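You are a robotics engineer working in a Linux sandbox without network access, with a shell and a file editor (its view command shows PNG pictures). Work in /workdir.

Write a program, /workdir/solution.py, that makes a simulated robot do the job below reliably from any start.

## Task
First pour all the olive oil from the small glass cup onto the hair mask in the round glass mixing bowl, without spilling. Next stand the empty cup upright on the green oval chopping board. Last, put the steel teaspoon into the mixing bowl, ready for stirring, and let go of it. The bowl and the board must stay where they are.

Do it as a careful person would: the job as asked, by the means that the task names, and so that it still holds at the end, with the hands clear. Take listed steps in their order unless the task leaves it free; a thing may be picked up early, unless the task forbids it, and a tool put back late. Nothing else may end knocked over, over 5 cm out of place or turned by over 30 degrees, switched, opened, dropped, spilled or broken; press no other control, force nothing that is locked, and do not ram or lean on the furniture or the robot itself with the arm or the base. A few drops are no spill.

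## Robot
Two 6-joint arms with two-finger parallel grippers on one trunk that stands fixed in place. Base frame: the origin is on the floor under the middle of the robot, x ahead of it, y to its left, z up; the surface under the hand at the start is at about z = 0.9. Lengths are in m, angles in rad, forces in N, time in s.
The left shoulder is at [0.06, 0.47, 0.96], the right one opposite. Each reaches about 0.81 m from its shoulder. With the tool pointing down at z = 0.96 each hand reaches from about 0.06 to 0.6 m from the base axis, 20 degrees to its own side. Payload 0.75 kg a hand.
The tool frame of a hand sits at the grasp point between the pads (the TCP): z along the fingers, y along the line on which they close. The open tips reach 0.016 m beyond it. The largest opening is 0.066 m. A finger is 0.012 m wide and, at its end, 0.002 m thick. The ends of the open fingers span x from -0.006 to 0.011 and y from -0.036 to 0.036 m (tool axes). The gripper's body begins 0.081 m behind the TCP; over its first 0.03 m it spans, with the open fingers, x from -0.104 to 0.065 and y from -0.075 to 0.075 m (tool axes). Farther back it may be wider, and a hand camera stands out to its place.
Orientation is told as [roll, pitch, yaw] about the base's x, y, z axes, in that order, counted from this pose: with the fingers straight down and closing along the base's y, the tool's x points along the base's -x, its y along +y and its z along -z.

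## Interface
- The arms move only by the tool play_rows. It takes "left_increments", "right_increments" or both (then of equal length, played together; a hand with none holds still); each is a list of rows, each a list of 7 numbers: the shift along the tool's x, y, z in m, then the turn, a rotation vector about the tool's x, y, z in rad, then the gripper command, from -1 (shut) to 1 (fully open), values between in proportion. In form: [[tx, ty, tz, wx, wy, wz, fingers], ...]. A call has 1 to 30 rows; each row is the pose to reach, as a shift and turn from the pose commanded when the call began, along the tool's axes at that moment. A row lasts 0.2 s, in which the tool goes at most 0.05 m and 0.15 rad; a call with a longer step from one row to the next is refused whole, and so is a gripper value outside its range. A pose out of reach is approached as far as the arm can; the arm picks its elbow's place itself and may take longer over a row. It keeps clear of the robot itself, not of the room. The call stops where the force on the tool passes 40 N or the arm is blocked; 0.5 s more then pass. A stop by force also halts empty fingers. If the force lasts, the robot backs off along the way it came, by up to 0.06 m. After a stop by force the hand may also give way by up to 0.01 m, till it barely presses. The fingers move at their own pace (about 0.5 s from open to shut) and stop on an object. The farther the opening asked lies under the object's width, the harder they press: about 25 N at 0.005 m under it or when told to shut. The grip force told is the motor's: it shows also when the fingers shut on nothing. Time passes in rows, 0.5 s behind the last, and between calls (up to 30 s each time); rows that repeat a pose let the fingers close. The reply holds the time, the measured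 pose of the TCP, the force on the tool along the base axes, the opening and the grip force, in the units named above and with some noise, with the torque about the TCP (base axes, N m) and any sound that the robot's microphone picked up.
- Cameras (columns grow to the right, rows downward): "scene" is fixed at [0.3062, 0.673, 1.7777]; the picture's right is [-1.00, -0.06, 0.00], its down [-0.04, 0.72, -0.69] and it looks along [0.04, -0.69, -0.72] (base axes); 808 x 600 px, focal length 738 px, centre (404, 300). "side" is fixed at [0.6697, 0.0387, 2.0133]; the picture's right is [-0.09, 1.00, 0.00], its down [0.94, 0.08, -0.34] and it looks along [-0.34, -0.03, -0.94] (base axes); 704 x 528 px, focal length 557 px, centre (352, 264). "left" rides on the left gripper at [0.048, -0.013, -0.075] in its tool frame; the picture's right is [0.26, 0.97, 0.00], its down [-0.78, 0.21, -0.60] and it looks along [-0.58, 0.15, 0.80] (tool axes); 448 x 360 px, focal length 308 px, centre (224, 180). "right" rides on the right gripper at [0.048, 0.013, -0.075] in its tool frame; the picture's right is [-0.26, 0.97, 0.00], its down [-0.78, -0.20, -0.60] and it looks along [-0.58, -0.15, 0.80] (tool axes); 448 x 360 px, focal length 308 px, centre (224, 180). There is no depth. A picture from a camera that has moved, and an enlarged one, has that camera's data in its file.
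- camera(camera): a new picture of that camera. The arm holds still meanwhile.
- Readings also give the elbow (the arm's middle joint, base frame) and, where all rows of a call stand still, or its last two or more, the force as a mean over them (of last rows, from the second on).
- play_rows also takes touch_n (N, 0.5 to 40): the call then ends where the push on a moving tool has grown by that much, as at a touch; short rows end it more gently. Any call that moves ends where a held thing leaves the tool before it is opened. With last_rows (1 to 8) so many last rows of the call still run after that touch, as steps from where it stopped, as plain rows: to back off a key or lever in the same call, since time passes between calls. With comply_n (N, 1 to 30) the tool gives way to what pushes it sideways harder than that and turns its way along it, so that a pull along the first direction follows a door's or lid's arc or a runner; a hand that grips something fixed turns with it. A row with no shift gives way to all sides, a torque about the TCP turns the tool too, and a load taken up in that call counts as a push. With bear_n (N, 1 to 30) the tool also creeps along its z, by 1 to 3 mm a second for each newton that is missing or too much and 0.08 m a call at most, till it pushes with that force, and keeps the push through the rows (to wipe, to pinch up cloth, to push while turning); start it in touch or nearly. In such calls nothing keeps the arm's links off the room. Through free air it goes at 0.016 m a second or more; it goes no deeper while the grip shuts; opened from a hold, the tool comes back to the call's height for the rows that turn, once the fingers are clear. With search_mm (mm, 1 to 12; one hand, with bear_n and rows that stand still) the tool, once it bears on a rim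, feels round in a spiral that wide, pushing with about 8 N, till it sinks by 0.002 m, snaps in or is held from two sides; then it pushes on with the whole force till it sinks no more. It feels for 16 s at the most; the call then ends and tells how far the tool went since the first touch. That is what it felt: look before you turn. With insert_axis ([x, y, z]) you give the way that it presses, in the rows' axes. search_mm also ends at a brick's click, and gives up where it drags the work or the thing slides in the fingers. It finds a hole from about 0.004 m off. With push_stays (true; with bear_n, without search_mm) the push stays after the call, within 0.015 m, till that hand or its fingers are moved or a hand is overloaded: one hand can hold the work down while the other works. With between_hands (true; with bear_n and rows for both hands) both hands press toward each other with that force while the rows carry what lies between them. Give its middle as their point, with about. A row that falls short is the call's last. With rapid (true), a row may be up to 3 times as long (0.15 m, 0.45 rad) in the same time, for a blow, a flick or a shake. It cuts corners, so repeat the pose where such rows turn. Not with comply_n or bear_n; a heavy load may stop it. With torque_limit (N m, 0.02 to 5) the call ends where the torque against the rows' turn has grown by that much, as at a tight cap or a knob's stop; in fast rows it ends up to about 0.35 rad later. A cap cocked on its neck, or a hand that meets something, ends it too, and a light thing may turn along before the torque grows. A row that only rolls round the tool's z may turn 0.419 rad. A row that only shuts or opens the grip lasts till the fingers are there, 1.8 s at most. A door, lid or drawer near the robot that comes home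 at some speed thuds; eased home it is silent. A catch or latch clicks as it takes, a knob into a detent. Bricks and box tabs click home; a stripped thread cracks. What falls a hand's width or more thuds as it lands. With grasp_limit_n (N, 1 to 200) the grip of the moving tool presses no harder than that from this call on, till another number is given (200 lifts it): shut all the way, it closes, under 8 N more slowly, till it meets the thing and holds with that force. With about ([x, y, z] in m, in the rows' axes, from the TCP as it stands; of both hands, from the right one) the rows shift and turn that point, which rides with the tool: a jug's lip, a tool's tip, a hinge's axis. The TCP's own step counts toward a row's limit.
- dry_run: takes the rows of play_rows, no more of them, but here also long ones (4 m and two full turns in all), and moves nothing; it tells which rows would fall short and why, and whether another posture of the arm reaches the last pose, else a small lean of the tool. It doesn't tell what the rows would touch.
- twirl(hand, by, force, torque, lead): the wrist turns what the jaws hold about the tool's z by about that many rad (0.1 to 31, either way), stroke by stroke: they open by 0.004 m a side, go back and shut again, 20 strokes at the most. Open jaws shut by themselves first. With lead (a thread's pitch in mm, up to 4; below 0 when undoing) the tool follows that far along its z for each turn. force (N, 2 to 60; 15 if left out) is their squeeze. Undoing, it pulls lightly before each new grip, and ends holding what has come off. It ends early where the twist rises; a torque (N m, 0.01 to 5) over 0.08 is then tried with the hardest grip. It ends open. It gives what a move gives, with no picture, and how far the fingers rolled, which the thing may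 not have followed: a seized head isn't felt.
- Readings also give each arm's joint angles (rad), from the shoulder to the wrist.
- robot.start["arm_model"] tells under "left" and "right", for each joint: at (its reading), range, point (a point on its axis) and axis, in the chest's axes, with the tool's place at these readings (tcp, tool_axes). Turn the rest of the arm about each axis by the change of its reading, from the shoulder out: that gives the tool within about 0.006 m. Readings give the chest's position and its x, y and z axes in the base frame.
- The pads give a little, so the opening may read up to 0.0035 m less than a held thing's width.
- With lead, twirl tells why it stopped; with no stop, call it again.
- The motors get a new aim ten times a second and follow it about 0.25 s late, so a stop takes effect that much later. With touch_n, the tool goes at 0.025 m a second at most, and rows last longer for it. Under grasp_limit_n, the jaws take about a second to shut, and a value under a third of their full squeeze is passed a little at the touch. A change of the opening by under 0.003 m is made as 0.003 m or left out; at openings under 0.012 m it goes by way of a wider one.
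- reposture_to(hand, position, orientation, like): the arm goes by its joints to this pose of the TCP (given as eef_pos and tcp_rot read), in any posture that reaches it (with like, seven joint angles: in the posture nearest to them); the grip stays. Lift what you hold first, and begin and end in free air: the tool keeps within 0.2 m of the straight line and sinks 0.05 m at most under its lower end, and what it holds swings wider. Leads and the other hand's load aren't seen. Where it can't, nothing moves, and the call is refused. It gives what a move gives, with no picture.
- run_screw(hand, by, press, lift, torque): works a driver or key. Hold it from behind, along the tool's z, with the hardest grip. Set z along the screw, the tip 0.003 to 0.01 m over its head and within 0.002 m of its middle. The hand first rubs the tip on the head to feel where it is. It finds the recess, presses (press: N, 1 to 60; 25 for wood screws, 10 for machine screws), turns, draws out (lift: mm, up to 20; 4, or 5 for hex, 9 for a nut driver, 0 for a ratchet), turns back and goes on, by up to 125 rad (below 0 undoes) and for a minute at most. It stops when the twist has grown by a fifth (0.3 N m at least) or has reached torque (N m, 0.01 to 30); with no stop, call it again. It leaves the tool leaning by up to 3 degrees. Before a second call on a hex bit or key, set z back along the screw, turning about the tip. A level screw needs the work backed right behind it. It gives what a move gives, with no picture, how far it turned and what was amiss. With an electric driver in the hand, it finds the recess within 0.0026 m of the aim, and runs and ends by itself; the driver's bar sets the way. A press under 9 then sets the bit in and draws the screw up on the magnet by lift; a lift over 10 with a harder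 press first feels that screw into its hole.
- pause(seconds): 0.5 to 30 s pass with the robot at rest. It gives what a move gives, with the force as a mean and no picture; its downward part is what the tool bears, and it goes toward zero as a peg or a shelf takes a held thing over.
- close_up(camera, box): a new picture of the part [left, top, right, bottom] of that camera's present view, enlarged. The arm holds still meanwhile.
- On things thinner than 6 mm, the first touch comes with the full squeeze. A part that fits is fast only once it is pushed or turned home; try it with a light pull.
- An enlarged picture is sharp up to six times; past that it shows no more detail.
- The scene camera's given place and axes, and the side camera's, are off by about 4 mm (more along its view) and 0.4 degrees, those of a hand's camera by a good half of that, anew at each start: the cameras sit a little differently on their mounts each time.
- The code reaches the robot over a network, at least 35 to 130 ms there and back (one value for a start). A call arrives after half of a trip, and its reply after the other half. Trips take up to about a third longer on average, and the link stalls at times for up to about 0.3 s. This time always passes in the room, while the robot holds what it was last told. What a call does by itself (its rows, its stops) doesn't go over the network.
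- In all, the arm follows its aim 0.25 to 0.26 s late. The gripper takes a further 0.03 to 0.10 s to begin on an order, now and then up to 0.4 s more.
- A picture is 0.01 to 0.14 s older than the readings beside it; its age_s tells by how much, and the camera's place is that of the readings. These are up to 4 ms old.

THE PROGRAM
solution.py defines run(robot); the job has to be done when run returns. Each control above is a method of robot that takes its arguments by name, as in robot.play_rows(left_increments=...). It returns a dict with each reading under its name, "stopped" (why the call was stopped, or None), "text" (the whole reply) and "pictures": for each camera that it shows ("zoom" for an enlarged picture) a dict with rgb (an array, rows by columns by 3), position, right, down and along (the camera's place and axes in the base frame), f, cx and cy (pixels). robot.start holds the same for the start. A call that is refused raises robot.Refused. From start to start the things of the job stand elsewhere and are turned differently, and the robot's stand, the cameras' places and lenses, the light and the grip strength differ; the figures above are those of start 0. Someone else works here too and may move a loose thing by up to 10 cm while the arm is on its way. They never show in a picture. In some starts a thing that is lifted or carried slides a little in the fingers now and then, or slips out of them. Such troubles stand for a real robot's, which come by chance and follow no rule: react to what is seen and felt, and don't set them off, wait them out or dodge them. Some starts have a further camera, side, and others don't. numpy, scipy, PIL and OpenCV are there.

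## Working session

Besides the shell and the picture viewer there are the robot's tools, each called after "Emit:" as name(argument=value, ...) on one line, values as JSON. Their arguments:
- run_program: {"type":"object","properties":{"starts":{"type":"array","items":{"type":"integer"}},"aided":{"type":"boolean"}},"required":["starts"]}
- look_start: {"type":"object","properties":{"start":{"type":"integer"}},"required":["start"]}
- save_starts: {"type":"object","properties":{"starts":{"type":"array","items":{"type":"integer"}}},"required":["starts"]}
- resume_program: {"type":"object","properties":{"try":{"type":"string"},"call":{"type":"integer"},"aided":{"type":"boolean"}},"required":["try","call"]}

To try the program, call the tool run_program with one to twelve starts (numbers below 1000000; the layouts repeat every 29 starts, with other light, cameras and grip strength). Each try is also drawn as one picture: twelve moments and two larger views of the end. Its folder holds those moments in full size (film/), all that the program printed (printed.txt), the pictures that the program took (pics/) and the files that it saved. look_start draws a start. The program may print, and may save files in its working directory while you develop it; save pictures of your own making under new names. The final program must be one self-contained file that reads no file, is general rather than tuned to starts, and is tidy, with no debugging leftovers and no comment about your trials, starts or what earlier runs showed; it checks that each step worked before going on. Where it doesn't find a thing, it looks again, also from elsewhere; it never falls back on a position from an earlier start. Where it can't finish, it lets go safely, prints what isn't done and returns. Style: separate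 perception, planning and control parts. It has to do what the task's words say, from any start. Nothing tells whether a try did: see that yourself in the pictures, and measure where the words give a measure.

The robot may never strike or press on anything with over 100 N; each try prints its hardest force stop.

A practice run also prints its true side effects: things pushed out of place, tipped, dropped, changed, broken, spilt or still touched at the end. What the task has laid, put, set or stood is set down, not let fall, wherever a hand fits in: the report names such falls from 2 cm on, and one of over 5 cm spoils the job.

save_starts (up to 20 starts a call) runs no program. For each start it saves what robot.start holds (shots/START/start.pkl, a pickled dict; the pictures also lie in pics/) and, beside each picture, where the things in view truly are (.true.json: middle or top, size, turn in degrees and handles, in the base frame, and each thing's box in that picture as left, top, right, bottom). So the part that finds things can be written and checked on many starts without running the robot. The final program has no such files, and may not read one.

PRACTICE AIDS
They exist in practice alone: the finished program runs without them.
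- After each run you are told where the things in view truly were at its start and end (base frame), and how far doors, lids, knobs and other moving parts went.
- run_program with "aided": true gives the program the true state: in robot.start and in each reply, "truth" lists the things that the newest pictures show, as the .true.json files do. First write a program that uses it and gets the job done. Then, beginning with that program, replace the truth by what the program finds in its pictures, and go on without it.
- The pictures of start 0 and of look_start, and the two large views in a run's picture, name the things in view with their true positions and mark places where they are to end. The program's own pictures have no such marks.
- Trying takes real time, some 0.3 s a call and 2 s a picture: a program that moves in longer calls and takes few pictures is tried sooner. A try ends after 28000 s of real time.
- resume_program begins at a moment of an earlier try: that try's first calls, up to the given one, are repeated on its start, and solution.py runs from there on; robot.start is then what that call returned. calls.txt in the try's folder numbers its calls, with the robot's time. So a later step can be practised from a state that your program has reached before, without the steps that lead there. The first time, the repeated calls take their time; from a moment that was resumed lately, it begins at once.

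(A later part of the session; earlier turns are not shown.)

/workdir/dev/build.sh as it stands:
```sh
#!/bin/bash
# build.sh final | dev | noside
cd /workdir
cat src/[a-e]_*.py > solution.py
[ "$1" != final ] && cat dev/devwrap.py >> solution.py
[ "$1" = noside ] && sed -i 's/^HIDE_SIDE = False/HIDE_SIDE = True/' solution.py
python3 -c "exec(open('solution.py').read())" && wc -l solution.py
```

View /workdir/dev/t.png

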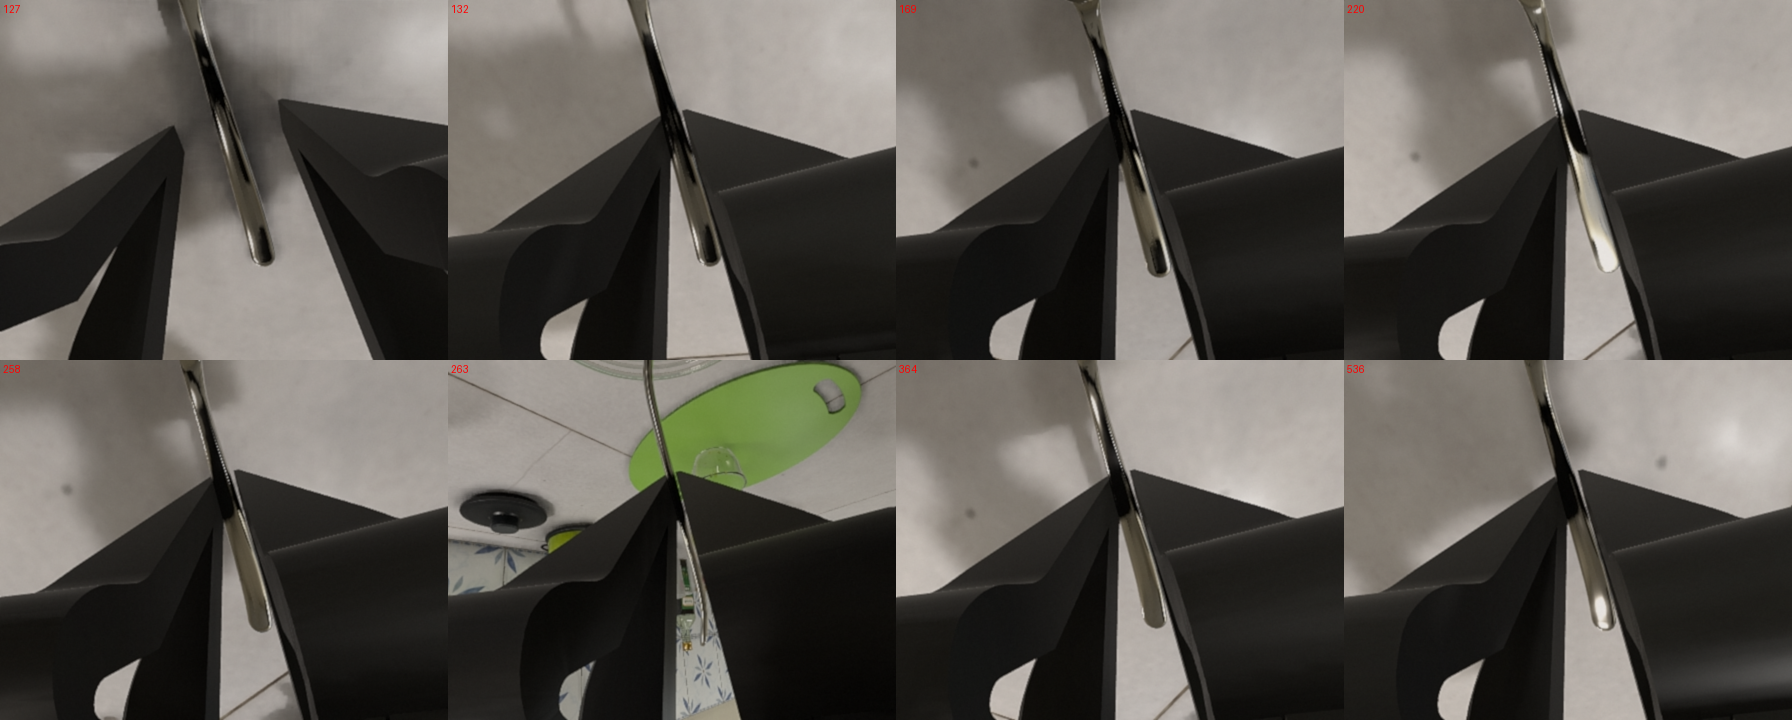

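```bash
cd /workdir && cat src/b_perception.py
```

```text
# ======================================================================================
# Perception: colours propose where a thing is, its outline confirms and measures it.
# ======================================================================================

WORK_LOW, WORK_HIGH = (0.15, -0.7), (0.85, 0.65)
# How far off a first guess may be, in x, y, z and about x, y, z.
FIXED_SPREAD = (0.005, 0.005, 0.002, 0.005, 0.005, 0.05)
HAND_SPREAD = (0.01, 0.01, 0.01, 0.04, 0.04, 0.06)

# A close look counts if this share of the outline is in view, and the fit has this score
# after a toll for each metre that it strays from the guess.
Check = namedtuple("Check", "spread seen score toll", defaults=(0.125, 0))
CUP_AHEAD = Check((0.01, 0.01, 0.01, 0.02, 0.02, 0.001), 0.35)
CUP_BELOW = Check((0.005, 0.005, 0.004, 0.02, 0.02, 0.001), 0.4, 0.13, 5)
CUP_ASTRIDE = Check(CUP_BELOW.spread, 0.35)
SPOON_AHEAD = Check((0.012, 0.012, 0.002, 0.03, 0.03, 0.06), 0.55, 0.09)
SPOON_BELOW = Check((0.007, 0.007, 0.002, 0.03, 0.03, 0.05), 0.33, 0.09)
CUP_AS_GRIPPED = Check((0.003, 0.002, 0.003, 0.01, 0.01, 0.01), 0.25, 0.16)
HELD = {"cup": Check((0.005, 0.002, 0.004, 0.02, 0.3, 0.02), 0.25, 0.14),
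        "spoon": Check((0.005, 0.001, 0.002, 0.03, 0.15, 0.03), 0.15)}


def ramp(x, low, high):
    return np.clip((x - low) / (high - low), 0, 1)


def blur(image, sigma):
    return cv2.GaussianBlur(image, (0, 0), sigma)


def disc(radius):
    n = 2 * int(radius) + 1
    return cv2.getStructuringElement(cv2.MORPH_ELLIPSE, (n, n))


class View:
    """One picture with its camera; colours are given relative to the counter's own."""

    def __init__(self, picture, white=None):
        self.origin = np.array(picture["position"], float)
        self.axes = Rotation.from_matrix(np.array([picture[k] for k in ("right", "down", "along")]).T).as_matrix()
        self.f, self.middle = picture["f"], np.array([picture["cx"] - 0.5, picture["cy"] - 0.5])
        self.rgb = np.asarray(picture["rgb"], np.float32)
        self.rgb = self.rgb / (self._counter_colour() if white is None else white)

    def project(self, points):
        d = (np.asarray(points) - self.origin) @ self.axes
        return self.middle + self.f * d[..., :2] / np.maximum(d[..., 2:], 1e-3)

    def colours(self, points):
        uv = self.project(points).astype(np.float32)
        return cv2.remap(self.rgb, uv[..., 0], uv[..., 1], cv2.INTER_LINEAR)

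    def plan(self, low, high, z, step):
        """The colours seen on a level grid, and the grid's points."""
        xs, ys = np.arange(low[0], high[0], step), np.arange(low[1], high[1], step)
        points = np.stack(np.broadcast_arrays(xs[:, None], ys[None, :], z), -1)
        return self.colours(points), points

    def facing(self, point, half, step):
        """The same picture as from a camera aimed at the point, with step metres a pixel there."""
        along = unit(point - self.origin)
        right = unit(np.cross(self.axes[:, 1], along))
        down = np.cross(along, right)
        n = int(half / step)
        span = np.arange(-n, n + 1) * step
        rgb = self.colours(point + span[None, :, None] * right + span[:, None, None] * down)
        return View({"position": self.origin, "right": right, "down": down, "along": along, "rgb": rgb,
                     "f": np.linalg.norm(point - self.origin) / step, "cx": n + 0.5, "cy": n + 0.5}, np.float32(1))

    def _counter_colour(self):
        px = self.plan(WORK_LOW, WORK_HIGH, TABLE_Z, 0.004)[0].reshape(-1, 3)
        px = px[(px.min(1) > 0.68 * px.max(1)) & (px.min(1) > 50)]
        if len(px) < 50:
            return np.float32(max(np.percentile(self.rgb, 75), 50))
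        return np.median(px[px.sum(1) >= np.percentile(px.sum(1), 30)], axis=0)


def hidden(rgb, size):
    """Where the picture ends or shows something large and dark, as the robot is."""
    dark = cv2.morphologyEx((rgb.max(-1) < 0.42).astype(np.uint8), cv2.MORPH_OPEN, disc(size))
    return cv2.dilate(dark | (rgb.max(-1) == 0).astype(np.uint8), disc(3)) > 0


def hues(rgb):
    green = np.maximum(rgb[..., 1], 1e-3)
    return rgb[..., 0] / green, rgb[..., 2] / green


def mask_colour(rgb):
    """The mask's pale yellow, or the glare on it."""
    red, blue = hues(rgb)
    yellow = ramp(blue, 0.9, 0.78) * ramp(red, 0.88, 0.95)
    return np.maximum(yellow, 0.65 * ramp(rgb[..., 1], 1.12, 1.25))


def oil_colour(rgb):
    red, blue = hues(rgb)
    deep = np.maximum(ramp(blue, 0.5, 0.4), 0.8 * ramp(rgb[..., 1], 0.9, 0.8))
    return ramp(blue, 0.85, 0.7) * ramp(red, 0.86, 0.93) * deep


def board_colour(rgb):
    red, blue = hues(rgb)
    return ramp(red, 0.93, 0.87) * ramp(blue, 0.92, 0.82)


def steel_colour(rgb):
    """What stands out from bare counter as a thin, dark or glittering thing."""
    grey = np.clip(rgb.mean(-1) * 160, 0, 255).astype(np.uint8)
    ground = cv2.medianBlur(grey, 45).astype(np.float32) + 1
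    rough = cv2.morphologyEx(grey, cv2.MORPH_GRADIENT, disc(1)) / ground
    bare = ramp(ground, 70, 100) * ramp(blur(np.abs(np.minimum(hues(rgb)[1], 2) - 1), 6), 0.22, 0.12)
    return np.maximum(ramp(np.abs(grey / ground - 1), 0.06, 0.25), ramp(rough, 0.12, 0.35)) * bare


def ring(radius, z, n, eye=None, half_width=0.0):
    """Edge points and tangents of a circle, or of both sides of a round bead as the eye sees it."""
    points, tangents = circle(radius, z, n), np.cross(UP, circle(1, 0, n))
    if eye is None:
        return points, tangents
    side = np.cross(tangents, points - eye)
    side *= half_width / np.linalg.norm(side, axis=1, keepdims=True)
    return np.vstack([points + side, points - side]), np.vstack([tangents, tangents])


def cup_outline(eye):
    return ring(CUP_RIM, CUP_HEIGHT - 0.0012, 48, eye, 0.0012)


def near_rim_outline(eye):
    """The part of a held cup's rim that the inner finger does not hide."""
    points, tangents = ring(CUP_RIM + 0.001, CUP_HEIGHT - 0.0007, 144, eye, 0.0007)
    shown = points @ heading(bearing(eye) - 0.8) > CUP_RIM * np.cos(1.2)
    return points[shown], tangents[shown]


def bowl_outline(eye):
    parts = ring(BOWL_RIM, BOWL_HEIGHT - 0.002, 48, eye, 0.002), ring(MASK_RADIUS, MASK_LEVEL, 64)
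    return tuple(np.vstack(part) for part in zip(*parts))


def spoon_outline(eye):
    side = np.column_stack([SPOON_X, SPOON_Y, SPOON_Z])
    loop = np.vstack([side, side[::-1] * [1, -1, 1], side[:1]])
    way = np.concatenate([[0], np.cumsum(np.linalg.norm(np.diff(loop, axis=0), axis=1))])

    def at(s):
        return np.column_stack([np.interp(s % way[-1], way, loop[:, k]) for k in range(3)])

    s = np.linspace(0, way[-1], 110, endpoint=False)
    return at(s), (at(s + 0.001) - at(s - 0.001)) / 0.002


def oval(a, b):
    return lambda x, y: np.hypot(x / a, y / b) < 1


def spoon_shape(x, y):
    return (np.abs(x) < SPOON_X[-1]) & (np.abs(y) < np.interp(x, SPOON_X, SPOON_Y) + 0.001)


# A thing shows as a patch of a colour and shape at a level over the counter, searched for on a grid,
# and as an outline, fitted with step metres a pixel. A sighting counts if it has the least merit
# and lies within reach of the place, if any, at which the thing is expected.
Patch = namedtuple("Patch", "colour shape radius level border yaws grid")
Kind = namedtuple("Kind", "name patch outline step least reach", defaults=(None, None, 0.06, 0.15))
CUP = Kind("cup", Patch(oil_colour, oval(0.028, 0.028), 0.04, 0.014, (0.006, 0.02), 1, 0.003), cup_outline, 0.0007)
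BOWL = Kind("bowl", Patch(mask_colour, oval(0.064, 0.064), 0.085, MASK_LEVEL, (0.006, 0.02), 1, 0.004),
            bowl_outline, 0.0012)
SPOON = Kind("spoon", Patch(steel_colour, spoon_shape, 0.072, 0.007, (0.005, 0.018), 72, 0.0015),
             spoon_outline, 0.0007, 0.105)
BOARD = Kind("board", Patch(board_colour, oval(*BOARD_AXES), 0.172, BOARD_HEIGHT, (0.005, 0.04), 24, 0.005))
JUG = Kind("jug", Patch(mask_colour, oval(0.052, 0.052), 0.065, 0.068, (0.008, 0.02), 1, 0.004))
HELD_CUP = Kind("cup", None, near_rim_outline, 0.0005)
HELD_SPOON = Kind("spoon", None, spoon_outline, 0.00045)
EMPTY_CUP = CUP._replace(patch=None, least=0.085, reach=0.07)
SPOON_BEHIND_GLASS = SPOON._replace(least=0.07, reach=0.025)
FAINT = {CUP: EMPTY_CUP, SPOON: SPOON_BEHIND_GLASS}


def candidates(view, patch, near=None, reach=None, count=3):
    """The places on the counter whose colours are most like the patch, as (likeness, pose)."""
    low, high = (WORK_LOW, WORK_HIGH) if near is None else (near[:2, 3] - reach, near[:2, 3] + reach)
    margin = patch.radius + patch.border[1]
    rgb, points = view.plan(np.subtract(low, margin), np.add(high, margin), TABLE_Z + patch.level, patch.grid)
    colour = np.where(hidden(rgb, 0.012 / patch.grid), 0.3, patch.colour(rgb)).astype(np.float32)
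    n = int(margin / patch.grid)
    x, y = np.mgrid[-n:n + 1, -n:n + 1] * patch.grid
    yaws, scores = np.arange(patch.yaws) * 2 * np.pi / patch.yaws, []
    for a in yaws:
        body = patch.shape(np.cos(a) * x + np.sin(a) * y, np.cos(a) * y - np.sin(a) * x)
        away = cv2.distanceTransform((~body).astype(np.uint8), cv2.DIST_L2, 5) * patch.grid
        around = (away > patch.border[0]) & (away < patch.border[1])
        stencil = (body / body.sum() - around / around.sum()).astype(np.float32)
        scores.append(cv2.matchTemplate(colour, stencil, cv2.TM_CCORR))
    score, yaw, points = np.max(scores, 0), yaws[np.argmax(scores, 0)], points[n:-n, n:-n]
    found = []
    for _ in range(count):
        i = np.unravel_index(score.argmax(), score.shape)
        found.append((float(score[i]), pose(turn(yaw[i] * UP), [*points[i][:2], TABLE_Z])))
        score[np.linalg.norm(points - points[i], axis=-1) < patch.radius] = -1
    return found


def edge_maps(rgb, unseen, directions=8):
    """For each direction, how sharply the picture changes along it."""
    smooth = blur(np.sqrt(rgb), 0.8)
    gx, gy = cv2.Sobel(smooth, -1, 1, 0) / 8, cv2.Sobel(smooth, -1, 0, 1) / 8
    maps = []
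    for a in np.arange(directions) * np.pi / directions:
        c, s = np.float32(np.cos(a)), np.float32(np.sin(a))
        edge = np.maximum(np.abs(c * gx + s * gy) - 0.7 * np.abs(c * gy - s * gx), 0).max(-1)
        maps.append(np.where(unseen, 0, edge / (edge + 0.012)).astype(np.float32))
    return maps


Fit = namedtuple("Fit", "pose score seen stray")


def fit_outline(view, kind, guess, spread, pivot=None):
    """The pose near the guess in which the thing's outline lies best on the picture's edges.

    The spread counts along and about the pivot's axes; by default these are the base's, at the outline's middle."""
    points, tangents = kind.outline(apply(inverse(guess), view.origin))
    points, tangents = apply(guess, points), tangents @ guess[:3, :3].T
    spread, middle = np.asarray(spread, float), points.mean(0)
    pivot = pose(np.eye(3), middle) if pivot is None else pivot
    arms = apply(inverse(pivot), points)
    half = 1.25 * np.linalg.norm(points - middle, axis=1).max() + 3 * spread[:3].max()
    patch = view.facing(middle, half, kind.step)
    unseen = hidden(patch.rgb, 7)
    maps = edge_maps(patch.rgb, unseen)
    size, start = len(unseen), patch.project(points)
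    normals = (patch.project(points + 1e-4 * tangents) - start) @ [[0, 1], [-1, 0]]
    normals /= np.linalg.norm(normals, axis=1, keepdims=True)
    rows = np.float32(size * (np.round(np.arctan2(normals[:, 1], normals[:, 0]) / np.pi * len(maps)) % len(maps)))

    def pixels(changes):
        moved = apply(pivot, changes[:, None, :3] + arms @ turn(changes[:, 3:]).transpose(0, 2, 1))
        return np.clip(patch.project(moved), 0, size - 1).astype(np.float32)

    def match(changes, stack):
        uv = pixels(changes)
        return cv2.remap(stack, uv[..., 0], uv[..., 1] + rows, cv2.INTER_LINEAR).mean(1)

    def merit(changes, stack):
        return match(changes, stack) - 0.0015 * ((changes / spread) ** 2).sum(1)

    jacobian = ((pixels(np.eye(6) * 1e-3) - start) * normals).sum(-1) / 1e-3
    random = np.random.default_rng(0)
    x = random.normal(size=(8000, 6)) * spread
    for sigma, keep in ((3.0, 80), (1.5, 40), (0.7, 15)):
        toll = 0.06 / (sigma + 0.3)
        stack = np.vstack([np.where(unseen, 0, blur(m, sigma) - blur(m, sigma + 4) - toll) for m in maps])
        shape = np.linalg.inv(jacobian @ jacobian.T / len(points) / sigma ** 2 + np.diag(2 / spread ** 2))
        x = x[np.argsort(-merit(x, stack))[:keep]]
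        for scale in (1.0, 1.0, 0.7, 0.7, 0.5, 0.4, 0.3, 0.2):
            tries = x[:, None] + scale * random.normal(size=(keep, 24, 6)) @ np.linalg.cholesky(shape).T
            tries[:, 0] = x
            x = tries[np.arange(keep), merit(tries.reshape(-1, 6), stack).reshape(keep, -1).argmax(1)]
    best = x[merit(x, stack).argmax()]
    u, v = np.round(pixels(best[None])[0]).astype(int).T
    seen = 1 - unseen[v, u].mean()
    score = (match(best[None], stack)[0] + toll * seen) / max(seen, 0.25)
    place = pivot @ pose(turn(best[3:]), best[:3]) @ inverse(pivot) @ guess
    return Fit(place, float(score), seen, np.linalg.norm(best[:3]))


def confirm(view, kind, guess, check, pivot=None):
    """The thing's pose if the picture shows it close to the guess, else None."""
    fit = fit_outline(view, kind, guess, check.spread, pivot)
    return fit.pose if fit.seen > check.seen and fit.score - check.toll * fit.stray > check.score else None


Sighting = namedtuple("Sighting", "merit pose")


def find(view, kind, spread, near=None):
    """The best supported sighting of the thing, or None. Clear glass is found only near a given place."""
    if kind.patch:
        guesses = [guess for guess in candidates(view, kind.patch, near, kind.reach) if guess[0] > 0.25]
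    else:
        offsets = np.linspace(-kind.reach, kind.reach, 5)
        guesses = [(0.5, shifted(near, [x, y, 0])) for x, y in product(offsets, offsets)]
        spread = (0.015, 0.015, *spread[2:])
    sightings = []
    for likeness, place in guesses:
        fit = fit_outline(view, kind, place, spread) if kind.outline else Fit(place, 1, 1, 0)
        merit = likeness * fit.score * min(fit.seen / 0.7, 1)
        if fit.score > 0.12 and merit > kind.least:
            sightings.append(Sighting(merit, fit.pose))
    return max(sightings, key=lambda s: s.merit, default=None)


def spoon_dangles(view, spoon, tool):
    """Whether the picture fits a spoon that has slid and swung far down in the fingers better than one in this pose."""
    pinched, tip = np.array([apply(inverse(spoon), tool[:3, 3])[0], 0, 0.008]), [SPOON_X[-1], 0, SPOON_Z[-1]]
    slid = [spoon @ pinned(turn([0, swing, 0]), pinched - [slide, 0, 0], pinched)
            for swing, slide in product((0.45, 0.9, 1.3), (0, 0.02, 0.04))]
    held, *others = (fit_outline(view, HELD_SPOON, guess, HELD["spoon"].spread, tool) for guess in (spoon, *slid))
    better = [fit.pose for fit in others if fit.score > held.score + 0.025 and fit.seen > 0.25]
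    return any(np.linalg.norm(apply(place, tip) - apply(spoon, tip)) > 0.044 for place in better)


def shows_handle(view, bowl):
    """Whether an unbroken thin line runs from the mask out over its edge, as the handle of a spoon in it does."""
    half, step = 0.11, 0.001
    middle = apply(fit_outline(view, BOWL, bowl, HAND_SPREAD).pose, MASK_LEVEL * UP)
    rgb = view.plan(middle - half, middle + half, middle[2], step)[0]
    image = np.clip(blur(rgb, 0.7) * 160, 0, 255).astype(np.uint8)
    thin = cv2.dilate(cv2.absdiff(image, cv2.medianBlur(image, 21)).max(-1), disc(1)) / 160 * ~hidden(rgb, 8)
    at, slant, s = np.meshgrid(np.radians(range(360)), np.radians(range(-30, 31, 3)), np.linspace(-0.02, 0.035, 45))
    x, y = (np.round((half + MASK_RADIUS * f(at) + s * f(at + slant)) / step).astype(int) for f in (np.cos, np.sin))
    return np.percentile(thin[x, y], 8, axis=-1).max() > 0.15


def steps_across(view, frame, xs, ys, zs):
    """How the brightness changes along lines in the frame's y direction, one line for each x and z."""
    points = np.stack(np.broadcast_arrays(xs[:, None], ys[None, :], zs[:, None]), -1)
    return np.gradient(np.sqrt(view.colours(apply(frame, points))).mean(-1), axis=1)


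def fingers_middle(view, tool, width):
    """Where, on the tool's y axis, the picture shows the middle between the dark fingers."""
    xs, ys, zs = np.full(12, -0.005), np.arange(-0.007, 0.007, 0.0001), np.linspace(-0.01, 0.008, 12)
    edges = [-side * steps_across(view, tool, xs, ys + side * width / 2, zs).mean(0) for side in (-1, 1)]
    return np.mean([ys[edge.argmax()] for edge in edges])


def handle_middle(view, spoon, x):
    """The middle of the handle at this x of the spoon, or None. Its glints tell it from its smooth shadow."""
    xs, ys = np.linspace(x - 0.016, x + 0.02, 30), np.arange(-0.01, 0.01, 0.0002)
    glints = (steps_across(view, spoon, xs, ys, np.interp(xs, SPOON_X, SPOON_Z)) ** 2).mean(0)
    glints = np.convolve(glints, np.ones(33), "same")
    if glints.max() < 0.008:
        return None
    return apply(spoon, [x, ys[glints > 0.9 * glints.max()].mean(), np.interp(x, SPOON_X, SPOON_Z)])


def find_jug(views, others):
    """The tall blender jug, which holds the same yellow as the other things given, or None."""
    found = [Sighting(*c) for view in views for c in candidates(view, JUG.patch, count=4)]
    found = [s for s in found if s.merit > 0.35 and all(distance(s.pose, other) > 0.13 for other in others)]
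    return max(found, key=lambda s: s.merit).pose if found else None


def oil_share(view, cup):
    """How much of the cup's floor shows the colour of oil."""
    rgb = view.colours(apply(cup, np.array([circle(r, 0.006, 24) for r in (0.005, 0.01, 0.015, 0.02)])))
    shown = rgb.max(-1) > 0
    return float(oil_colour(rgb)[shown].sum() / max(shown.sum(), 1))
```

```bash
cd /workdir && dev/build.sh dev && cat dev/rep.py && cat src/c_planning.py
```

```text
1272 solution.py
import sys
for f in 'a_geometry b_perception c_planning'.split(): exec(open(f'src/{f}.py').read())
exec(open('dev/common.py').read())
NAMES={'cup':'small glass cup','bowl':'glass mixing bowl','board':'oval chopping board','spoon':'teaspoon'}
def tool(r,side): return pose(Rotation.from_euler('xyz',r[side+'_tcp_rot']).as_matrix()@DOWN_AXES,r[side+'_eef_pos'])
def mm(v): return '['+' '.join('%d'%round(x*1000) for x in v)+']'
def tr(e,k):
    for t in e.get('truth',[]) or []:
        if t['name']==NAMES[k]: return t
def where(e): return '>'.join(w.split(':')[0] for w in e['where'] if w.split(':')[0] not in('run','play','_p','follow','view','f','<listcomp>','attempt','fixed_views'))
if __name__=='__main__':
    run=sys.argv[1]; lo,hi=(int(sys.argv[2]),int(sys.argv[3])) if len(sys.argv)>2 else (0,9999)
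    L=pickle.load(open(f'runs/{run}/log.pkl','rb'))
    for i,e in enumerate(L):
        if not lo<=i<=hi: continue
        o=f"{i} {where(e)[-34:]} {e['kw'].get('camera','')}"
        if 'side' in e:
            s=e['side']; T=tool(e,s); o+=f" t{e['t']:.0f} {mm(T[:3,3])} lag{mm(e['aim'][:3,3]-T[:3,3])} w{e[s+'_grip_width']*1000:.1f} Fz{e[s+'_contact_force'][2]:.0f}"+(' STOP' if e['stopped'] else '')
            t=tr(e,'cup' if s=='left' else 'spoon')
            if t: o+=f" | {mm(t['centre'])} tilt {t['tilt']} z{mm(t['foot_top_z'])}"
        for f in e['fits']:
            if f['score']<.09 and len(e['fits'])>1: continue
            d=f['pose']@inverse(f['guess']); c={'cup':[0,0,.051],'bowl':[0,0,.07],'spoon':[0,0,0]}[f['kind']]
            o+=f" {{{f['kind']} {f['score']:.2f} {f['seen']:.2f} {mm(apply(f['pose'],c))} d{mm(apply(f['pose'],c)-apply(f['guess'],c))} r{np.degrees(turn_vector(d[:3,:3])).round().astype(int)}}}"
        print(o,*e['notes'])
# ======================================================================================
# Planning: poses and paths that the arm reaches and that keep clear of things.
# A hold is the pose of the held thing in the tool frame.
# ======================================================================================

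class Trouble(Exception):
    """A step did not go as planned."""


class Missing(Trouble):
    """Trying the step again would not help."""


class Kinematics:
    """Closed form model of an arm. Its joints: waist, upper arm and forearm elevation, roll, bend, twist."""

    def __init__(self, model, chest):
        points = np.array(model["point"]) + chest
        self.shoulder = points[1]
        self.upper = np.linalg.norm(points[3] - points[1])
        self.fore = np.linalg.norm(points[5] - points[3])
        self.hand = np.linalg.norm(np.array(model["tcp"]) + chest - points[5])

    def wrist(self, poses):
        return poses[..., :3, 3] - self.hand * poses[..., :3, 2] - self.shoulder

    def slack(self, poses):
        return self.upper + self.fore - np.linalg.norm(self.wrist(poses), axis=-1)

    def joints(self, poses):
        x, y, z = np.moveaxis(self.wrist(poses), -1, 0)
        out, span = np.hypot(x, y), np.sqrt(x * x + y * y + z * z)
        cosine = (self.upper ** 2 + span ** 2 - self.fore ** 2) / (2 * self.upper * span)
        upper = np.arctan2(z, out) + np.arccos(np.clip(cosine, -1, 1))
        fore = np.arctan2(z - self.upper * np.sin(upper), out - self.upper * np.cos(upper))
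        waist = np.arctan2(y, x)
        forearm = Rotation.from_euler("ZY", np.column_stack([waist.ravel(), -fore.ravel()])).as_matrix()
        R = np.swapaxes(forearm.reshape(*waist.shape, 3, 3), -1, -2) @ poses[..., :3, :3]
        roll, twist = np.arctan2(R[..., 1, 2], -R[..., 2, 2]), np.arctan2(R[..., 0, 1], -R[..., 0, 0])
        return np.stack([waist, upper, fore, roll, np.arccos(np.clip(R[..., 0, 2], -1, 1)), twist], -1)

    def tool(self, joints):
        waist, upper, fore, roll, bend, twist = joints
        forearm = Rotation.from_euler("ZY", [waist, -fore]).as_matrix()
        R = forearm @ Rotation.from_euler("XYZ", [roll, bend + np.pi / 2, twist]).as_matrix()
        elbow = self.shoulder + self.upper * (np.cos(upper) * heading(waist) + np.sin(upper) * UP)
        return pose(R, elbow + self.fore * forearm[:, 0] + self.hand * R[:, 2])

    def room(self, paths):
        """How far each pose of the paths is from the arm's limits: 1 and more is easy, under 0 is beyond them."""
        q, slack = self.joints(paths), self.slack(paths)
        jump = np.abs(np.diff(q, axis=-2, prepend=q[..., :1, :])).max(-1)
        return np.min([(slack - 0.004) / 0.035, (q[..., 1] - 0.17) / 0.1, (3.03 - np.abs(q[..., 3])) / 0.3,
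                       (q[..., 4] - 0.15) / 0.35, (2.18 - q[..., 4]) / 0.15, (3.04 - np.abs(q[..., 5])) / 0.04,
                       (2.0 - jump) / 0.5], axis=0)


def block(xs, ys, zs):
    return np.array(list(product(xs, ys, zs)), float)


def taper(zs, half_xs, half_ys, step):
    """Points along the outer faces of the fingers, between the given cross sections."""
    levels = np.linspace(zs[0], zs[-1], int((zs[-1] - zs[0]) / step) + 2)
    return np.vstack([block(np.interp(z, zs, half_xs) * np.array([-1, 0, 1]),
                            np.interp(z, zs, half_ys) * np.array([-1, 1]), [z]) for z in levels])


HAND = np.vstack([taper([-0.081, -0.05, -0.02, 0.016], [0.03, 0.02, 0.012, 0], [0.075, 0.046, 0.034, 0.02], 0.007),
                  block(np.linspace(-0.04, 0.035, 7), np.linspace(-0.075, 0.075, 11), [-0.081]),
                  block([-0.04, 0, 0.035], np.linspace(-0.075, 0.075, 7), [-0.105, -0.13]),
                  block(np.linspace(-0.104, -0.052, 5), [-0.025, 0, 0.025], [-0.081, -0.13]),
                  block([0.035, 0.05, 0.065], np.linspace(-0.035, 0.035, 5), [-0.066, -0.09, -0.115]),
                  circle(0.04, -0.17, 8), circle(0.04, -0.23, 8)])
BODIES = {"cup": np.vstack([circle(CUP_FOOT, 0, 12), circle(CUP_RIM, CUP_HEIGHT, 12)]),
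          "spoon": np.column_stack([SPOON_X, np.zeros(len(SPOON_X)), SPOON_Z])}
# Things to keep clear of, as upright cylinders: radius, height.
OBSTACLES = {"bowl": (0.085, BOWL_HEIGHT), "cup": (0.04, CUP_HEIGHT + BOARD_HEIGHT), "jug": (0.11, 0.225)}

# The height of a thing's point to look at, and the camera's distance from it.
LOOKS = {"bowl": (0.06, 0.28), "cup": (0.04, 0.22), "spoon": (0, 0.26), "board": (0, 0.34)}

Hold = namedtuple("Hold", "name pose")
# The tool's pose in the spoon's frame and the x at which it grips. A pinch that is not square only serves to slide it.
Pinch = namedtuple("Pinch", "pose x square")

RIM_PINCH_DEPTH, RIM_PINCH_RADIUS = 0.004, 0.035
RIM_CLEARANCE = 0.028  # this far back from the pinch, the fingertips are still just over the rim
CUP_LIP = np.array([0, -CUP_RIM, CUP_HEIGHT])
POUR_TILTS = np.radians(np.arange(0, 116, 5))
POUR_GAP = 0.025
CARRY_GAP, CARRY_SLOPE = 0.03, 1.0
DANGLES = {"cup": 0.075, "spoon": 0.15}  # how far from the TCP a thing can come to hang if it slides in the fingers
# Where on the handle and at what pitch to grip, best first.
SPOON_GRIPS = [(-0.012, -0.15), (-0.012, -0.3), (-0.012, 0), (-0.012, -0.45), (-0.025, -0.15), (-0.025, 0),
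               (-0.025, 0.15), (-0.025, -0.3), (0, -0.3), (0, -0.45)]
FINGERTIPS = np.array([0, 0, 0.016])
SPOON_TIP = np.array([0.062, 0, 0.004])
SPOON_SLOPES = np.radians([46, 43, 40, 49, 52, 55, 58, 61, 64])


def body(hold):
    """Points all over the hand and what it holds, in the tool frame."""
    return np.vstack([HAND, apply(hold.pose, BODIES[hold.name])]) if hold else HAND


def hand_axes(azimuth, pitch):
    """Fingers pointing down, then pitched towards the azimuth; they close across it."""
    return turn(azimuth * UP) @ turn([0, -pitch, 0]) @ DOWN_AXES


def in_sight(far, slant):
    """The point, in the tool frame, this far from the hand's camera and at this slant to the fingers."""
    return np.array([0.048 - far * np.sin(slant), 0, far * np.cos(slant) - 0.075])


def rim_pinch(pitch):
    """The tool's pose, in the cup's frame, when it pinches the wall on the cup's +y side."""
    return pose(turn([-CUP_FLARE, 0, 0]) @ hand_axes(0, pitch), [0, RIM_PINCH_RADIUS, CUP_HEIGHT - RIM_PINCH_DEPTH])


def handle_pinch(x, pitch, azimuth, roll):
    """The tool's pose, in the spoon's frame, with the fingertips on the counter beside the handle."""
    return pinned(turn([roll, 0, 0]) @ hand_axes(azimuth, pitch), FINGERTIPS, np.array([x, 0, 0]))


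def spoon_pinches():
    """The ways to pinch the handle, with their costs. A square pinch has the camera on the head's side."""
    for (rank, (x, pitch)), yaw in product(enumerate(SPOON_GRIPS), np.linspace(-0.2, 0.2, 11)):
        yield 0.1 * rank + 8 * abs(yaw), Pinch(handle_pinch(x, pitch, np.pi + yaw, 0), x, True)
    slants = (0, 0.25, -0.25, 0.5, -0.5)
    for x, side, pitch, yaw, roll in product((-0.012, 0.01, -0.035, -0.055), (np.pi, 0), slants, slants, slants):
        cost = 5 + 20 * abs(x + 0.012) + abs(pitch) + 3 * abs(yaw) + 3 * abs(roll)
        yield cost, Pinch(handle_pinch(x, pitch, side + yaw, roll), x, False)


class Planner:
    """Chooses the motions of one arm among the things whose places are known."""

    def __init__(self, kinematics, places):
        self.kin, self.places = kinematics, places

    def azimuth(self, place):
        return bearing(place[:3, 3] - self.kin.shoulder)

    def clearance(self, paths, points, ignore):
        world = points @ np.swapaxes(paths[..., :3, :3], -1, -2) + paths[..., None, :3, 3]
        gaps = [] if "counter" in ignore else [world[..., 2] - TABLE_Z]
        for name, (radius, height) in OBSTACLES.items():
            if name in self.places and name not in ignore:
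                aside = np.linalg.norm(world[..., :2] - self.places[name][:2, 3], axis=-1) - radius
                above = world[..., 2] - TABLE_Z - height
                outside = np.hypot(np.maximum(aside, 0), np.maximum(above, 0))
                gaps.append(outside + np.minimum(np.maximum(aside, above), 0))
        return np.min(gaps, axis=0).min(-1) if gaps else np.ones(paths.shape[:-2])

    def cheapest(self, what, options, margin=0.04, hold=None, ignore=()):
        """Of options (cost, path, result), the result whose path is cheap, easy for the arm and clear of things."""
        if not options:
            raise Trouble(f"no way to {what}")
        costs, paths, results = zip(*options)
        paths, ignore = np.array(paths), (*ignore, hold and hold.name)
        room = np.array([self.kin.room(paths), self.clearance(paths, body(hold), ignore) / margin]).min(-1)
        costs = costs + 4 * (np.maximum(1 - room, 0) ** 2).sum(0) + np.where(room.min(0) < 0, np.inf, 0)
        if np.isinf(costs.min()):
            raise Trouble(f"no free way to {what}")
        return results[costs.argmin()]

    def above(self, start, height):
        """The pose this much higher, drawn towards the shoulder where the arm would be too short for it."""
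        poses = [shifted(start, height * UP - draw * heading(self.azimuth(start))) for draw in np.linspace(0, 0.08, 9)]
        return next((T for T in poses if self.kin.slack(T) > 0.02), poses[-1])

    def transit(self, start, goal, hold=None):
        """A path by the joints, arched upwards as far as needed."""
        a, b = self.kin.joints(np.array([start, goal]))
        options = []
        for arch in (0, 0.1, 0.2, 0.35, 0.5):
            lift = np.array([0, arch, arch, 0, 0, 0])
            path = [self.kin.tool(a + s * (b - a) + np.sin(np.pi * s) * lift) for s in np.linspace(0, 1, 25)[1:-1]]
            options.append((arch, path[2:-2], path + [goal]))
        return self.cheapest("move the hand", options, 0.05, hold)

    def look(self, place, name, hold):
        """A tool pose whose camera has the named thing at the place in view, clear of the fingers."""
        height, reach = LOOKS[name]
        options = []
        for yaw, pitch, far in product((0, -0.4, 0.4), (0.1, 0.3, 0.45, 0.6, 0.8), (1, 0.85)):
            sight = in_sight(far * reach, 0.4)
            T = pinned(hand_axes(self.azimuth(place) + yaw, pitch), sight, place[:3, 3] + height * UP)
            options.append((abs(yaw) + abs(pitch - 0.3) + 3 * (1 - far), [T], T))
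        return self.cheapest("look from above", options, 0.06, hold)

    def cup_pinch(self, cup, bowl):
        """The pinch, in the cup's frame, and the direction to come from, such that the bowl stays in reach."""
        options = []
        for yaw, pitch in product(np.linspace(-0.9, 0.9, 13), np.radians([32, 38, 44])):
            azimuth, pinch = self.azimuth(cup) + yaw, rim_pinch(pitch)
            grasp = pose(turn(azimuth * UP), cup[:3, 3]) @ pinch
            pouring = pour_pose(bowl, Hold("cup", inverse(pinch)), self.azimuth(bowl) - 0.4, 0, 0.02, 0)
            path = [grasp, shifted(grasp, 0.06 * UP), shifted(grasp, -0.1 * grasp[:3, 2])]
            strain = max(0, 0.7 - self.kin.room(np.array([pouring]))[0])
            options.append((0.5 * abs(yaw) + pitch + 2 * strain, path, (pinch, azimuth)))
        return self.cheapest("reach the cup", options, 0.025, ignore=("cup", "counter"))

    def pour(self, bowl, hold):
        """The tool's poses from the first to the last tilt of the cup over the bowl."""
        options = []
        for yaw, short, lean in product(np.linspace(-0.9, 0.45, 10), np.linspace(0, 0.03, 4), (0, 0.1, 0.2, 0.3)):
            path = [pour_pose(bowl, hold, self.azimuth(bowl) + yaw, tilt, short, lean) for tilt in POUR_TILTS]
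            options.append((0.3 * abs(yaw + 0.3) + 1000 * (short + CUP_RIM * lean) ** 2 + 3 * lean, path, path))
        return self.cheapest("pour", options, 0.03, hold, ignore=("bowl",))

    def hug(self, path, hold):
        """The path at the least heights that keep hand and load clear, however the load hangs. Its ends stay."""
        path = np.array(path)
        ends = path[[0, -1], 2, 3]
        heights = ends.min() + np.linspace(0, 0.24, 49)
        raised = np.repeat(path[:, None], len(heights), 1)
        raised[..., 2, 3] = heights
        clear = self.clearance(raised, body(hold), (hold.name, "jug")) > CARRY_GAP
        clear &= self.clearance(raised, np.zeros((1, 3)), (hold.name, "jug", "counter")) > DANGLES[hold.name]
        needed = heights[clear.argmax(1)]
        needed[[0, -1]] = ends
        apart = np.linalg.norm(path[:, None, :2, 3] - path[None, :, :2, 3], axis=-1)
        path[1:-1, 2, 3] = (needed - CARRY_SLOPE * apart).max(1)[1:-1]
        return path

    def carry(self, start, goal, hold):
        """A path on which the held thing stays low, yet goes over everything in between."""
        options = []
        swing = bearing(goal[:3, 1]) - bearing(start[:3, 1])
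        for yaw, draw in product(swing + 2 * np.pi * np.array([0, 1, -1]), (0, 0.04, 0.08)):
            lean = turn_vector(start[:3, :3].T @ turn(-yaw * UP) @ goal[:3, :3])
            path = []
            for s in np.linspace(0, 1, 31):
                T = pose(turn(s * yaw * UP) @ start[:3, :3] @ turn(s * s * lean), blend(start, goal, s)[:3, 3])
                path.append(shifted(T, -draw * 2 * np.sqrt(s * (1 - s)) * heading(self.azimuth(T))))
            path = self.hug(path, hold)
            options.append((0.3 * abs(yaw) + 4 * draw, path[2:-2], list(path[1:])))
        return self.cheapest(f"carry the {hold.name}", options, 0.02, hold, ignore=("counter",))

    def set_down(self, spot, hold):
        """The tool's pose with the held cup upright on the spot."""
        options = []
        for yaw in np.linspace(-1.2, 1.2, 17):
            T = pose(turn((self.azimuth(spot) + yaw) * UP), spot[:3, 3]) @ inverse(hold.pose)
            path = [shifted(T, -0.02 * UP), shifted(T, 0.09 * UP)]
            options.append((0.3 * abs(yaw + 0.4), path, T))
        return self.cheapest("set the cup down", options, 0.03, hold, ignore=("counter",))

    def spoon_pinch(self, spoon, height, start=None):
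        """How to pinch the handle from this height. From a given start, the wrist is not to unwind."""
        options = []
        for cost, pinch in spoon_pinches():
            grasp = spoon @ pinch.pose
            if start is None or np.ptp(self.kin.joints(np.array([start, grasp]))[:, 5]) < 2:
                tight = max(0, 1 - self.clearance(grasp, HAND, ("counter",)) / 0.012)
                options.append((cost + 12 * tight, [shifted(grasp, height * UP), grasp], pinch))
        return self.cheapest("reach the spoon", options, 0.015, ignore=("counter",))

    def watch(self, spoon, pinch):
        """A tool pose over the spoon, turned much as for the pinch, from which its camera sees all of the spoon."""
        options = []
        for pitch, far in product((0, 0.2, 0.4, -0.2), (0.215, 0.24)):
            T = pinned((spoon @ pinch.pose)[:3, :3] @ turn([0, pitch, 0]), in_sight(far, 0.44), spoon[:3, 3])
            low = max(0, TABLE_Z + 0.11 - T[2, 3])
            options.append((abs(pitch) + 4 * far + 30 * low, [T], T))
        return self.cheapest("look at the spoon", options, 0.03)

    def draw_clear(self, start, pinch):
        """A tool pose to which the pinched spoon can be slid, so that it can then be taken squarely."""
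        options, square = [], inverse(pinch.pose) @ handle_pinch(*SPOON_GRIPS[0], np.pi, 0)
        for way, far, yaw in product(np.linspace(-2.8, 0.4, 9), (0.06, 0.1, 0.14), np.linspace(-1.2, 1.2, 5)):
            goal = pose(turn(yaw * UP) @ start[:3, :3], start[:3, 3] + far * heading(way) + 0.003 * UP)
            spoon = apply(goal @ inverse(pinch.pose), BODIES["spoon"])
            grasp = np.array([shifted(goal @ square, 0.07 * UP), goal @ square])
            ease = min(self.kin.room(grasp).min(), self.clearance(grasp, HAND, ("counter",)).min() / 0.03, 1)
            if WORK_LOW[0] + 0.13 < spoon[:, 0].min():
                path = [blend(start, goal, s) for s in (0.25, 0.5, 0.75, 1)]
                options.append((10 * far + 0.5 * abs(yaw) - 4 * ease, path, goal))
        return self.cheapest("draw the spoon clear", options, 0.015, ignore=("counter",))

    def put_in(self, bowl, hold, start=None):
        """The tool's poses high over the bowl, half way in, and where it lets the spoon go."""
        options = []
        for yaw, slope, short in product(np.linspace(-1.2, 1.2, 17), SPOON_SLOPES, (0, 0.008, 0.016)):
            azimuth = self.azimuth(bowl) + yaw
            rest = spoon_rest(bowl, azimuth, slope, short) @ inverse(hold.pose)
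            top = TABLE_Z + BOWL_HEIGHT + DANGLES["spoon"] - rest[2, 3]
            stations = ((top, 0.06), (0.04, 0.012), (0, 0))
            path = [shifted(rest, up * UP - back * heading(azimuth)) for up, back in stations]
            tight = max(0, 1 - gap_in_bowl(bowl, rest) / 0.016)
            cost = 0.3 * abs(yaw) + 3 * abs(slope - SPOON_SLOPES[0]) + 20 * short + 8 * tight ** 2
            if tight < 1:
                options.append((cost, path, path) if start is None else (cost + angle(start, rest), path[1:], path))
        return self.cheapest("put the spoon in", options, 0.03, hold, ignore=("counter", "bowl"))


def pour_pose(bowl, hold, azimuth, tilt, short, lean):
    """The tool's pose with the cup tilted sideways and its lip over the bowl's middle.

    For a far bowl, the lip may stay short of the middle and the cup may lean back."""
    R = turn(azimuth * UP) @ turn([0, -lean, 0]) @ turn([tilt, 0, 0])
    lip = apply(bowl, BOWL_HEIGHT * UP) + turn(azimuth * UP) @ [-short, -0.008, 0]
    T = pinned(R, CUP_LIP, lip) @ inverse(hold.pose)
    gap = apply(T, body(hold))[:, 2].min() - lip[2]
    return shifted(T, (np.interp(tilt, [0.4, 0.8], [CARRY_GAP + 0.005, POUR_GAP]) - gap) * UP)


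def gap_in_bowl(bowl, tool):
    """How far the hand, reaching into the bowl, stays from its wall and from the mask."""
    x, y, z = apply(inverse(bowl) @ tool, HAND).T
    wall = np.hypot(np.maximum(BOWL_INSIDE - np.hypot(x, y), 0), np.maximum(z - BOWL_HEIGHT, 0))
    return min(wall.min(), z.min() - MASK_LEVEL)


def spoon_rest(bowl, azimuth, slope, short):
    """The spoon's pose with its tip on the bowl's floor, short of its middle, and its handle rising to the azimuth."""
    R = turn((azimuth + np.pi) * UP) @ turn([0, slope, 0])
    return bowl @ pinned(R, SPOON_TIP, (BOWL_FLOOR + 0.005) * UP - short * heading(azimuth))
```

Emit:
run_program(starts=[255,257,259], aided=true)

```text
start 255: the program ran to its end; ended at 188 s after 129 calls; force stops 0; side effects: none; picture: runs/041_start255/film.png
truly, at the start (base frame, m): small glass cup middle [0.511, 0.069, 0.925], turned 2.0 degrees; glass mixing bowl middle [0.344, 0.006, 0.936], turned -11.0 degrees; green chopping board top [0.485, 0.29, 0.905], turned 0.0 degrees; teaspoon middle [0.45, -0.312, 0.907], turned 94.0 degrees; probe thermometer middle [0.525, -0.59, 0.907], turned -90.0 degrees; oval chopping board middle [0.47, 0.288, 0.902], turned 0.0 degrees; piece of avocado middle [0.571, 0.566, 0.917], turned -150.0 degrees; inner ring knob middle [0.621, -0.394, 0.958], turned to 0.0 degrees (shut 0.0, open 150.0); piece of avocado middle [0.565, 0.613, 0.915], turned -70.0 degrees; side plate middle [0.6, 0.59, 0.91], turned -90.0 degrees; piece of avocado middle [0.605, 0.595, 0.917], turned -15.0 degrees; piece of avocado middle [0.622, 0.555, 0.917], turned 60.0 degrees; outer ring knob middle [0.591, -0.692, 0.958], turned to 0.0 degrees (shut 0.0, open 150.0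); piece of avocado middle [0.614, 0.633, 0.919], turned 140.0 degrees; piece of avocado middle [0.646, 0.585, 0.917], turned -80.0 degrees
truly, at the end (base frame, m): small glass cup middle [0.482, 0.279, 0.93], turned 11.0 degrees; glass mixing bowl middle [0.344, 0.006, 0.936], turned -11.0 degrees; green chopping board top [0.485, 0.29, 0.905], turned 0.0 degrees; teaspoon middle [0.363, 0.037, 0.947], turned -124.0 degrees; probe thermometer middle [0.525, -0.59, 0.907], turned -90.0 degrees; oval chopping board middle [0.47, 0.288, 0.902], turned 0.0 degrees; piece of avocado middle [0.571, 0.566, 0.917], turned -150.0 degrees; inner ring knob middle [0.621, -0.394, 0.958], turned to 0.0 degrees (shut 0.0, open 150.0); piece of avocado middle [0.565, 0.613, 0.915], turned -70.0 degrees; side plate middle [0.6, 0.59, 0.91], turned -90.0 degrees; piece of avocado middle [0.605, 0.595, 0.917], turned -15.0 degrees; piece of avocado middle [0.622, 0.555, 0.917], turned 60.0 degrees; outer ring knob middle [0.591, -0.692, 0.958], turned to 0.0 degrees (shut 0.0, open 150.0); piece of avocado middle [0.614, 0.633, 0.919], turned 140.0 degrees; piece of avocado middle [0.646, 0.585, 0.917], turned -80.0 degrees
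truly, parts that move: inner ring knob turns from 0 (shut) to 150 (open) degrees: 0 at the start, 0 to 0 on the way, 0 at the end; outer ring knob turns from 0 (shut) to 150 (open) degrees: 0 at the start, 0 to 0 on the way, 0 at the end; blender speed dial turns from 0 (shut) to 100 (open) degrees: 0 at the start, 0 to 0 on the way, 0 at the end; blender drive coupling turns from 0 (shut) to 360 (open) degrees: -0 at the start, -0 to -0 on the way, -0 at the end
Done: the oil is poured, the cup stands on the board, the teaspoon is in the bowl.

start 257: the program ran to its end; ended at 218 s after 152 calls; force stops 0; side effects: none; picture: runs/041_start257/film.png
truly, at the start (base frame, m): small glass cup middle [0.515, 0.108, 0.925], turned 5.0 degrees; glass mixing bowl middle [0.45, -0.068, 0.936], turned 168.0 degrees; green chopping board top [0.535, 0.29, 0.905], turned 0.0 degrees; teaspoon middle [0.56, -0.285, 0.907], turned -91.0 degrees; probe thermometer middle [0.575, -0.59, 0.907], turned -90.0 degrees; oval chopping board middle [0.52, 0.288, 0.902], turned 0.0 degrees; piece of avocado middle [0.621, 0.566, 0.917], turned -150.0 degrees; piece of avocado middle [0.615, 0.613, 0.915], turned -70.0 degrees; inner ring knob middle [0.671, -0.394, 0.958], turned to 0.0 degrees (shut 0.0, open 150.0); side plate middle [0.65, 0.59, 0.91], turned -90.0 degrees; piece of avocado middle [0.655, 0.595, 0.917], turned -15.0 degrees; piece of avocado middle [0.672, 0.555, 0.917], turned 60.0 degrees
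truly, at the end (base frame, m): small glass cup middle [0.532, 0.267, 0.93], turned 37.0 degrees; glass mixing bowl middle [0.45, -0.068, 0.936], turned 168.0 degrees; green chopping board top [0.535, 0.29, 0.905], turned 0.0 degrees; teaspoon middle [0.48, -0.036, 0.949], turned -137.0 degrees; probe thermometer middle [0.575, -0.59, 0.907], turned -90.0 degrees; oval chopping board middle [0.52, 0.288, 0.902], turned 0.0 degrees; inner ring knob middle [0.671, -0.394, 0.958], turned to 0.0 degrees (shut 0.0, open 150.0); side plate middle [0.65, 0.59, 0.91], turned -90.0 degrees; outer ring knob middle [0.641, -0.692, 0.958], turned to 0.0 degrees (shut 0.0, open 150.0)
truly, parts that move: inner ring knob turns from 0 (shut) to 150 (open) degrees: 0 at the start, 0 to 0 on the way, 0 at the end; outer ring knob turns from 0 (shut) to 150 (open) degrees: 0 at the start, 0 to 0 on the way, 0 at the end
trouble at 101 the spoon lay too close to other things
Done: the oil is poured, the cup stands on the board, the teaspoon is in the bowl.

start 259: the program ran to its end; ended at 178 s after 122 calls; force stops 0; side effects: none; picture: runs/041_start259/film.png
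truly, at the start (base frame, m): small glass cup middle [0.531, 0.107, 0.925], turned -1.0 degrees; glass mixing bowl middle [0.391, -0.121, 0.936], turned 159.0 degrees; green chopping board top [0.485, 0.29, 0.905], turned 0.0 degrees; teaspoon middle [0.408, -0.321, 0.907], turned -126.0 degrees; probe thermometer middle [0.525, -0.59, 0.907], turned -90.0 degrees; oval chopping board middle [0.47, 0.288, 0.902], turned 0.0 degrees; piece of avocado middle [0.571, 0.566, 0.917], turned -150.0 degrees; inner ring knob middle [0.621, -0.394, 0.958], turned to 0.0 degrees (shut 0.0, open 150.0); piece of avocado middle [0.565, 0.613, 0.915], turned -70.0 degrees; side plate middle [0.6, 0.59, 0.91], turned -90.0 degrees; piece of avocado middle [0.605, 0.595, 0.917], turned -15.0 degrees; piece of avocado middle [0.622, 0.555, 0.917], turned 60.0 degrees; outer ring knob middle [0.591, -0.692, 0.958], turned to 0.0 degrees (shut 0.0, open 150.0); piece of avocado middle [0.614, 0.633, 0.919], turned 140.0 degrees; piece of avocado middle [0.646, 0.585, 0.917], turned -80.0 degrees
truly, at the end (base frame, m): small glass cup middle [0.467, 0.285, 0.93], turned 25.0 degrees; glass mixing bowl middle [0.391, -0.121, 0.936], turned 159.0 degrees; green chopping board top [0.485, 0.29, 0.905], turned 0.0 degrees; teaspoon middle [0.419, -0.093, 0.948], turned -132.0 degrees; probe thermometer middle [0.525, -0.59, 0.907], turned -90.0 degrees; oval chopping board middle [0.47, 0.288, 0.902], turned 0.0 degrees; piece of avocado middle [0.571, 0.566, 0.917], turned -150.0 degrees; inner ring knob middle [0.621, -0.394, 0.958], turned to 0.0 degrees (shut 0.0, open 150.0); piece of avocado middle [0.565, 0.613, 0.915], turned -70.0 degrees; side plate middle [0.6, 0.59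, 0.91], turned -90.0 degrees; piece of avocado middle [0.605, 0.595, 0.917], turned -15.0 degrees; piece of avocado middle [0.622, 0.555, 0.917], turned 60.0 degrees; outer ring knob middle [0.591, -0.692, 0.958], turned to 0.0 degrees (shut 0.0, open 150.0); piece of avocado middle [0.614, 0.633, 0.919], turned 140.0 degrees; piece of avocado middle [0.646, 0.585, 0.917], turned -80.0 degrees
truly, parts that move: inner ring knob turns from 0 (shut) to 150 (open) degrees: 0 at the start, 0 to 0 on the way, 0 at the end; outer ring knob turns from 0 (shut) to 150 (open) degrees: 0 at the start, 0 to 0 on the way, 0 at the end; blender speed dial turns from 0 (shut) to 100 (open) degrees: 0 at the start, 0 to 0 on the way, 0 at the end; blender drive coupling turns from 0 (shut) to 360 (open) degrees: -0 at the start, -0 to -0 on the way, -0 at the end
Done: the oil is poured, the cup stands on the board, the teaspoon is in the bowl.
```

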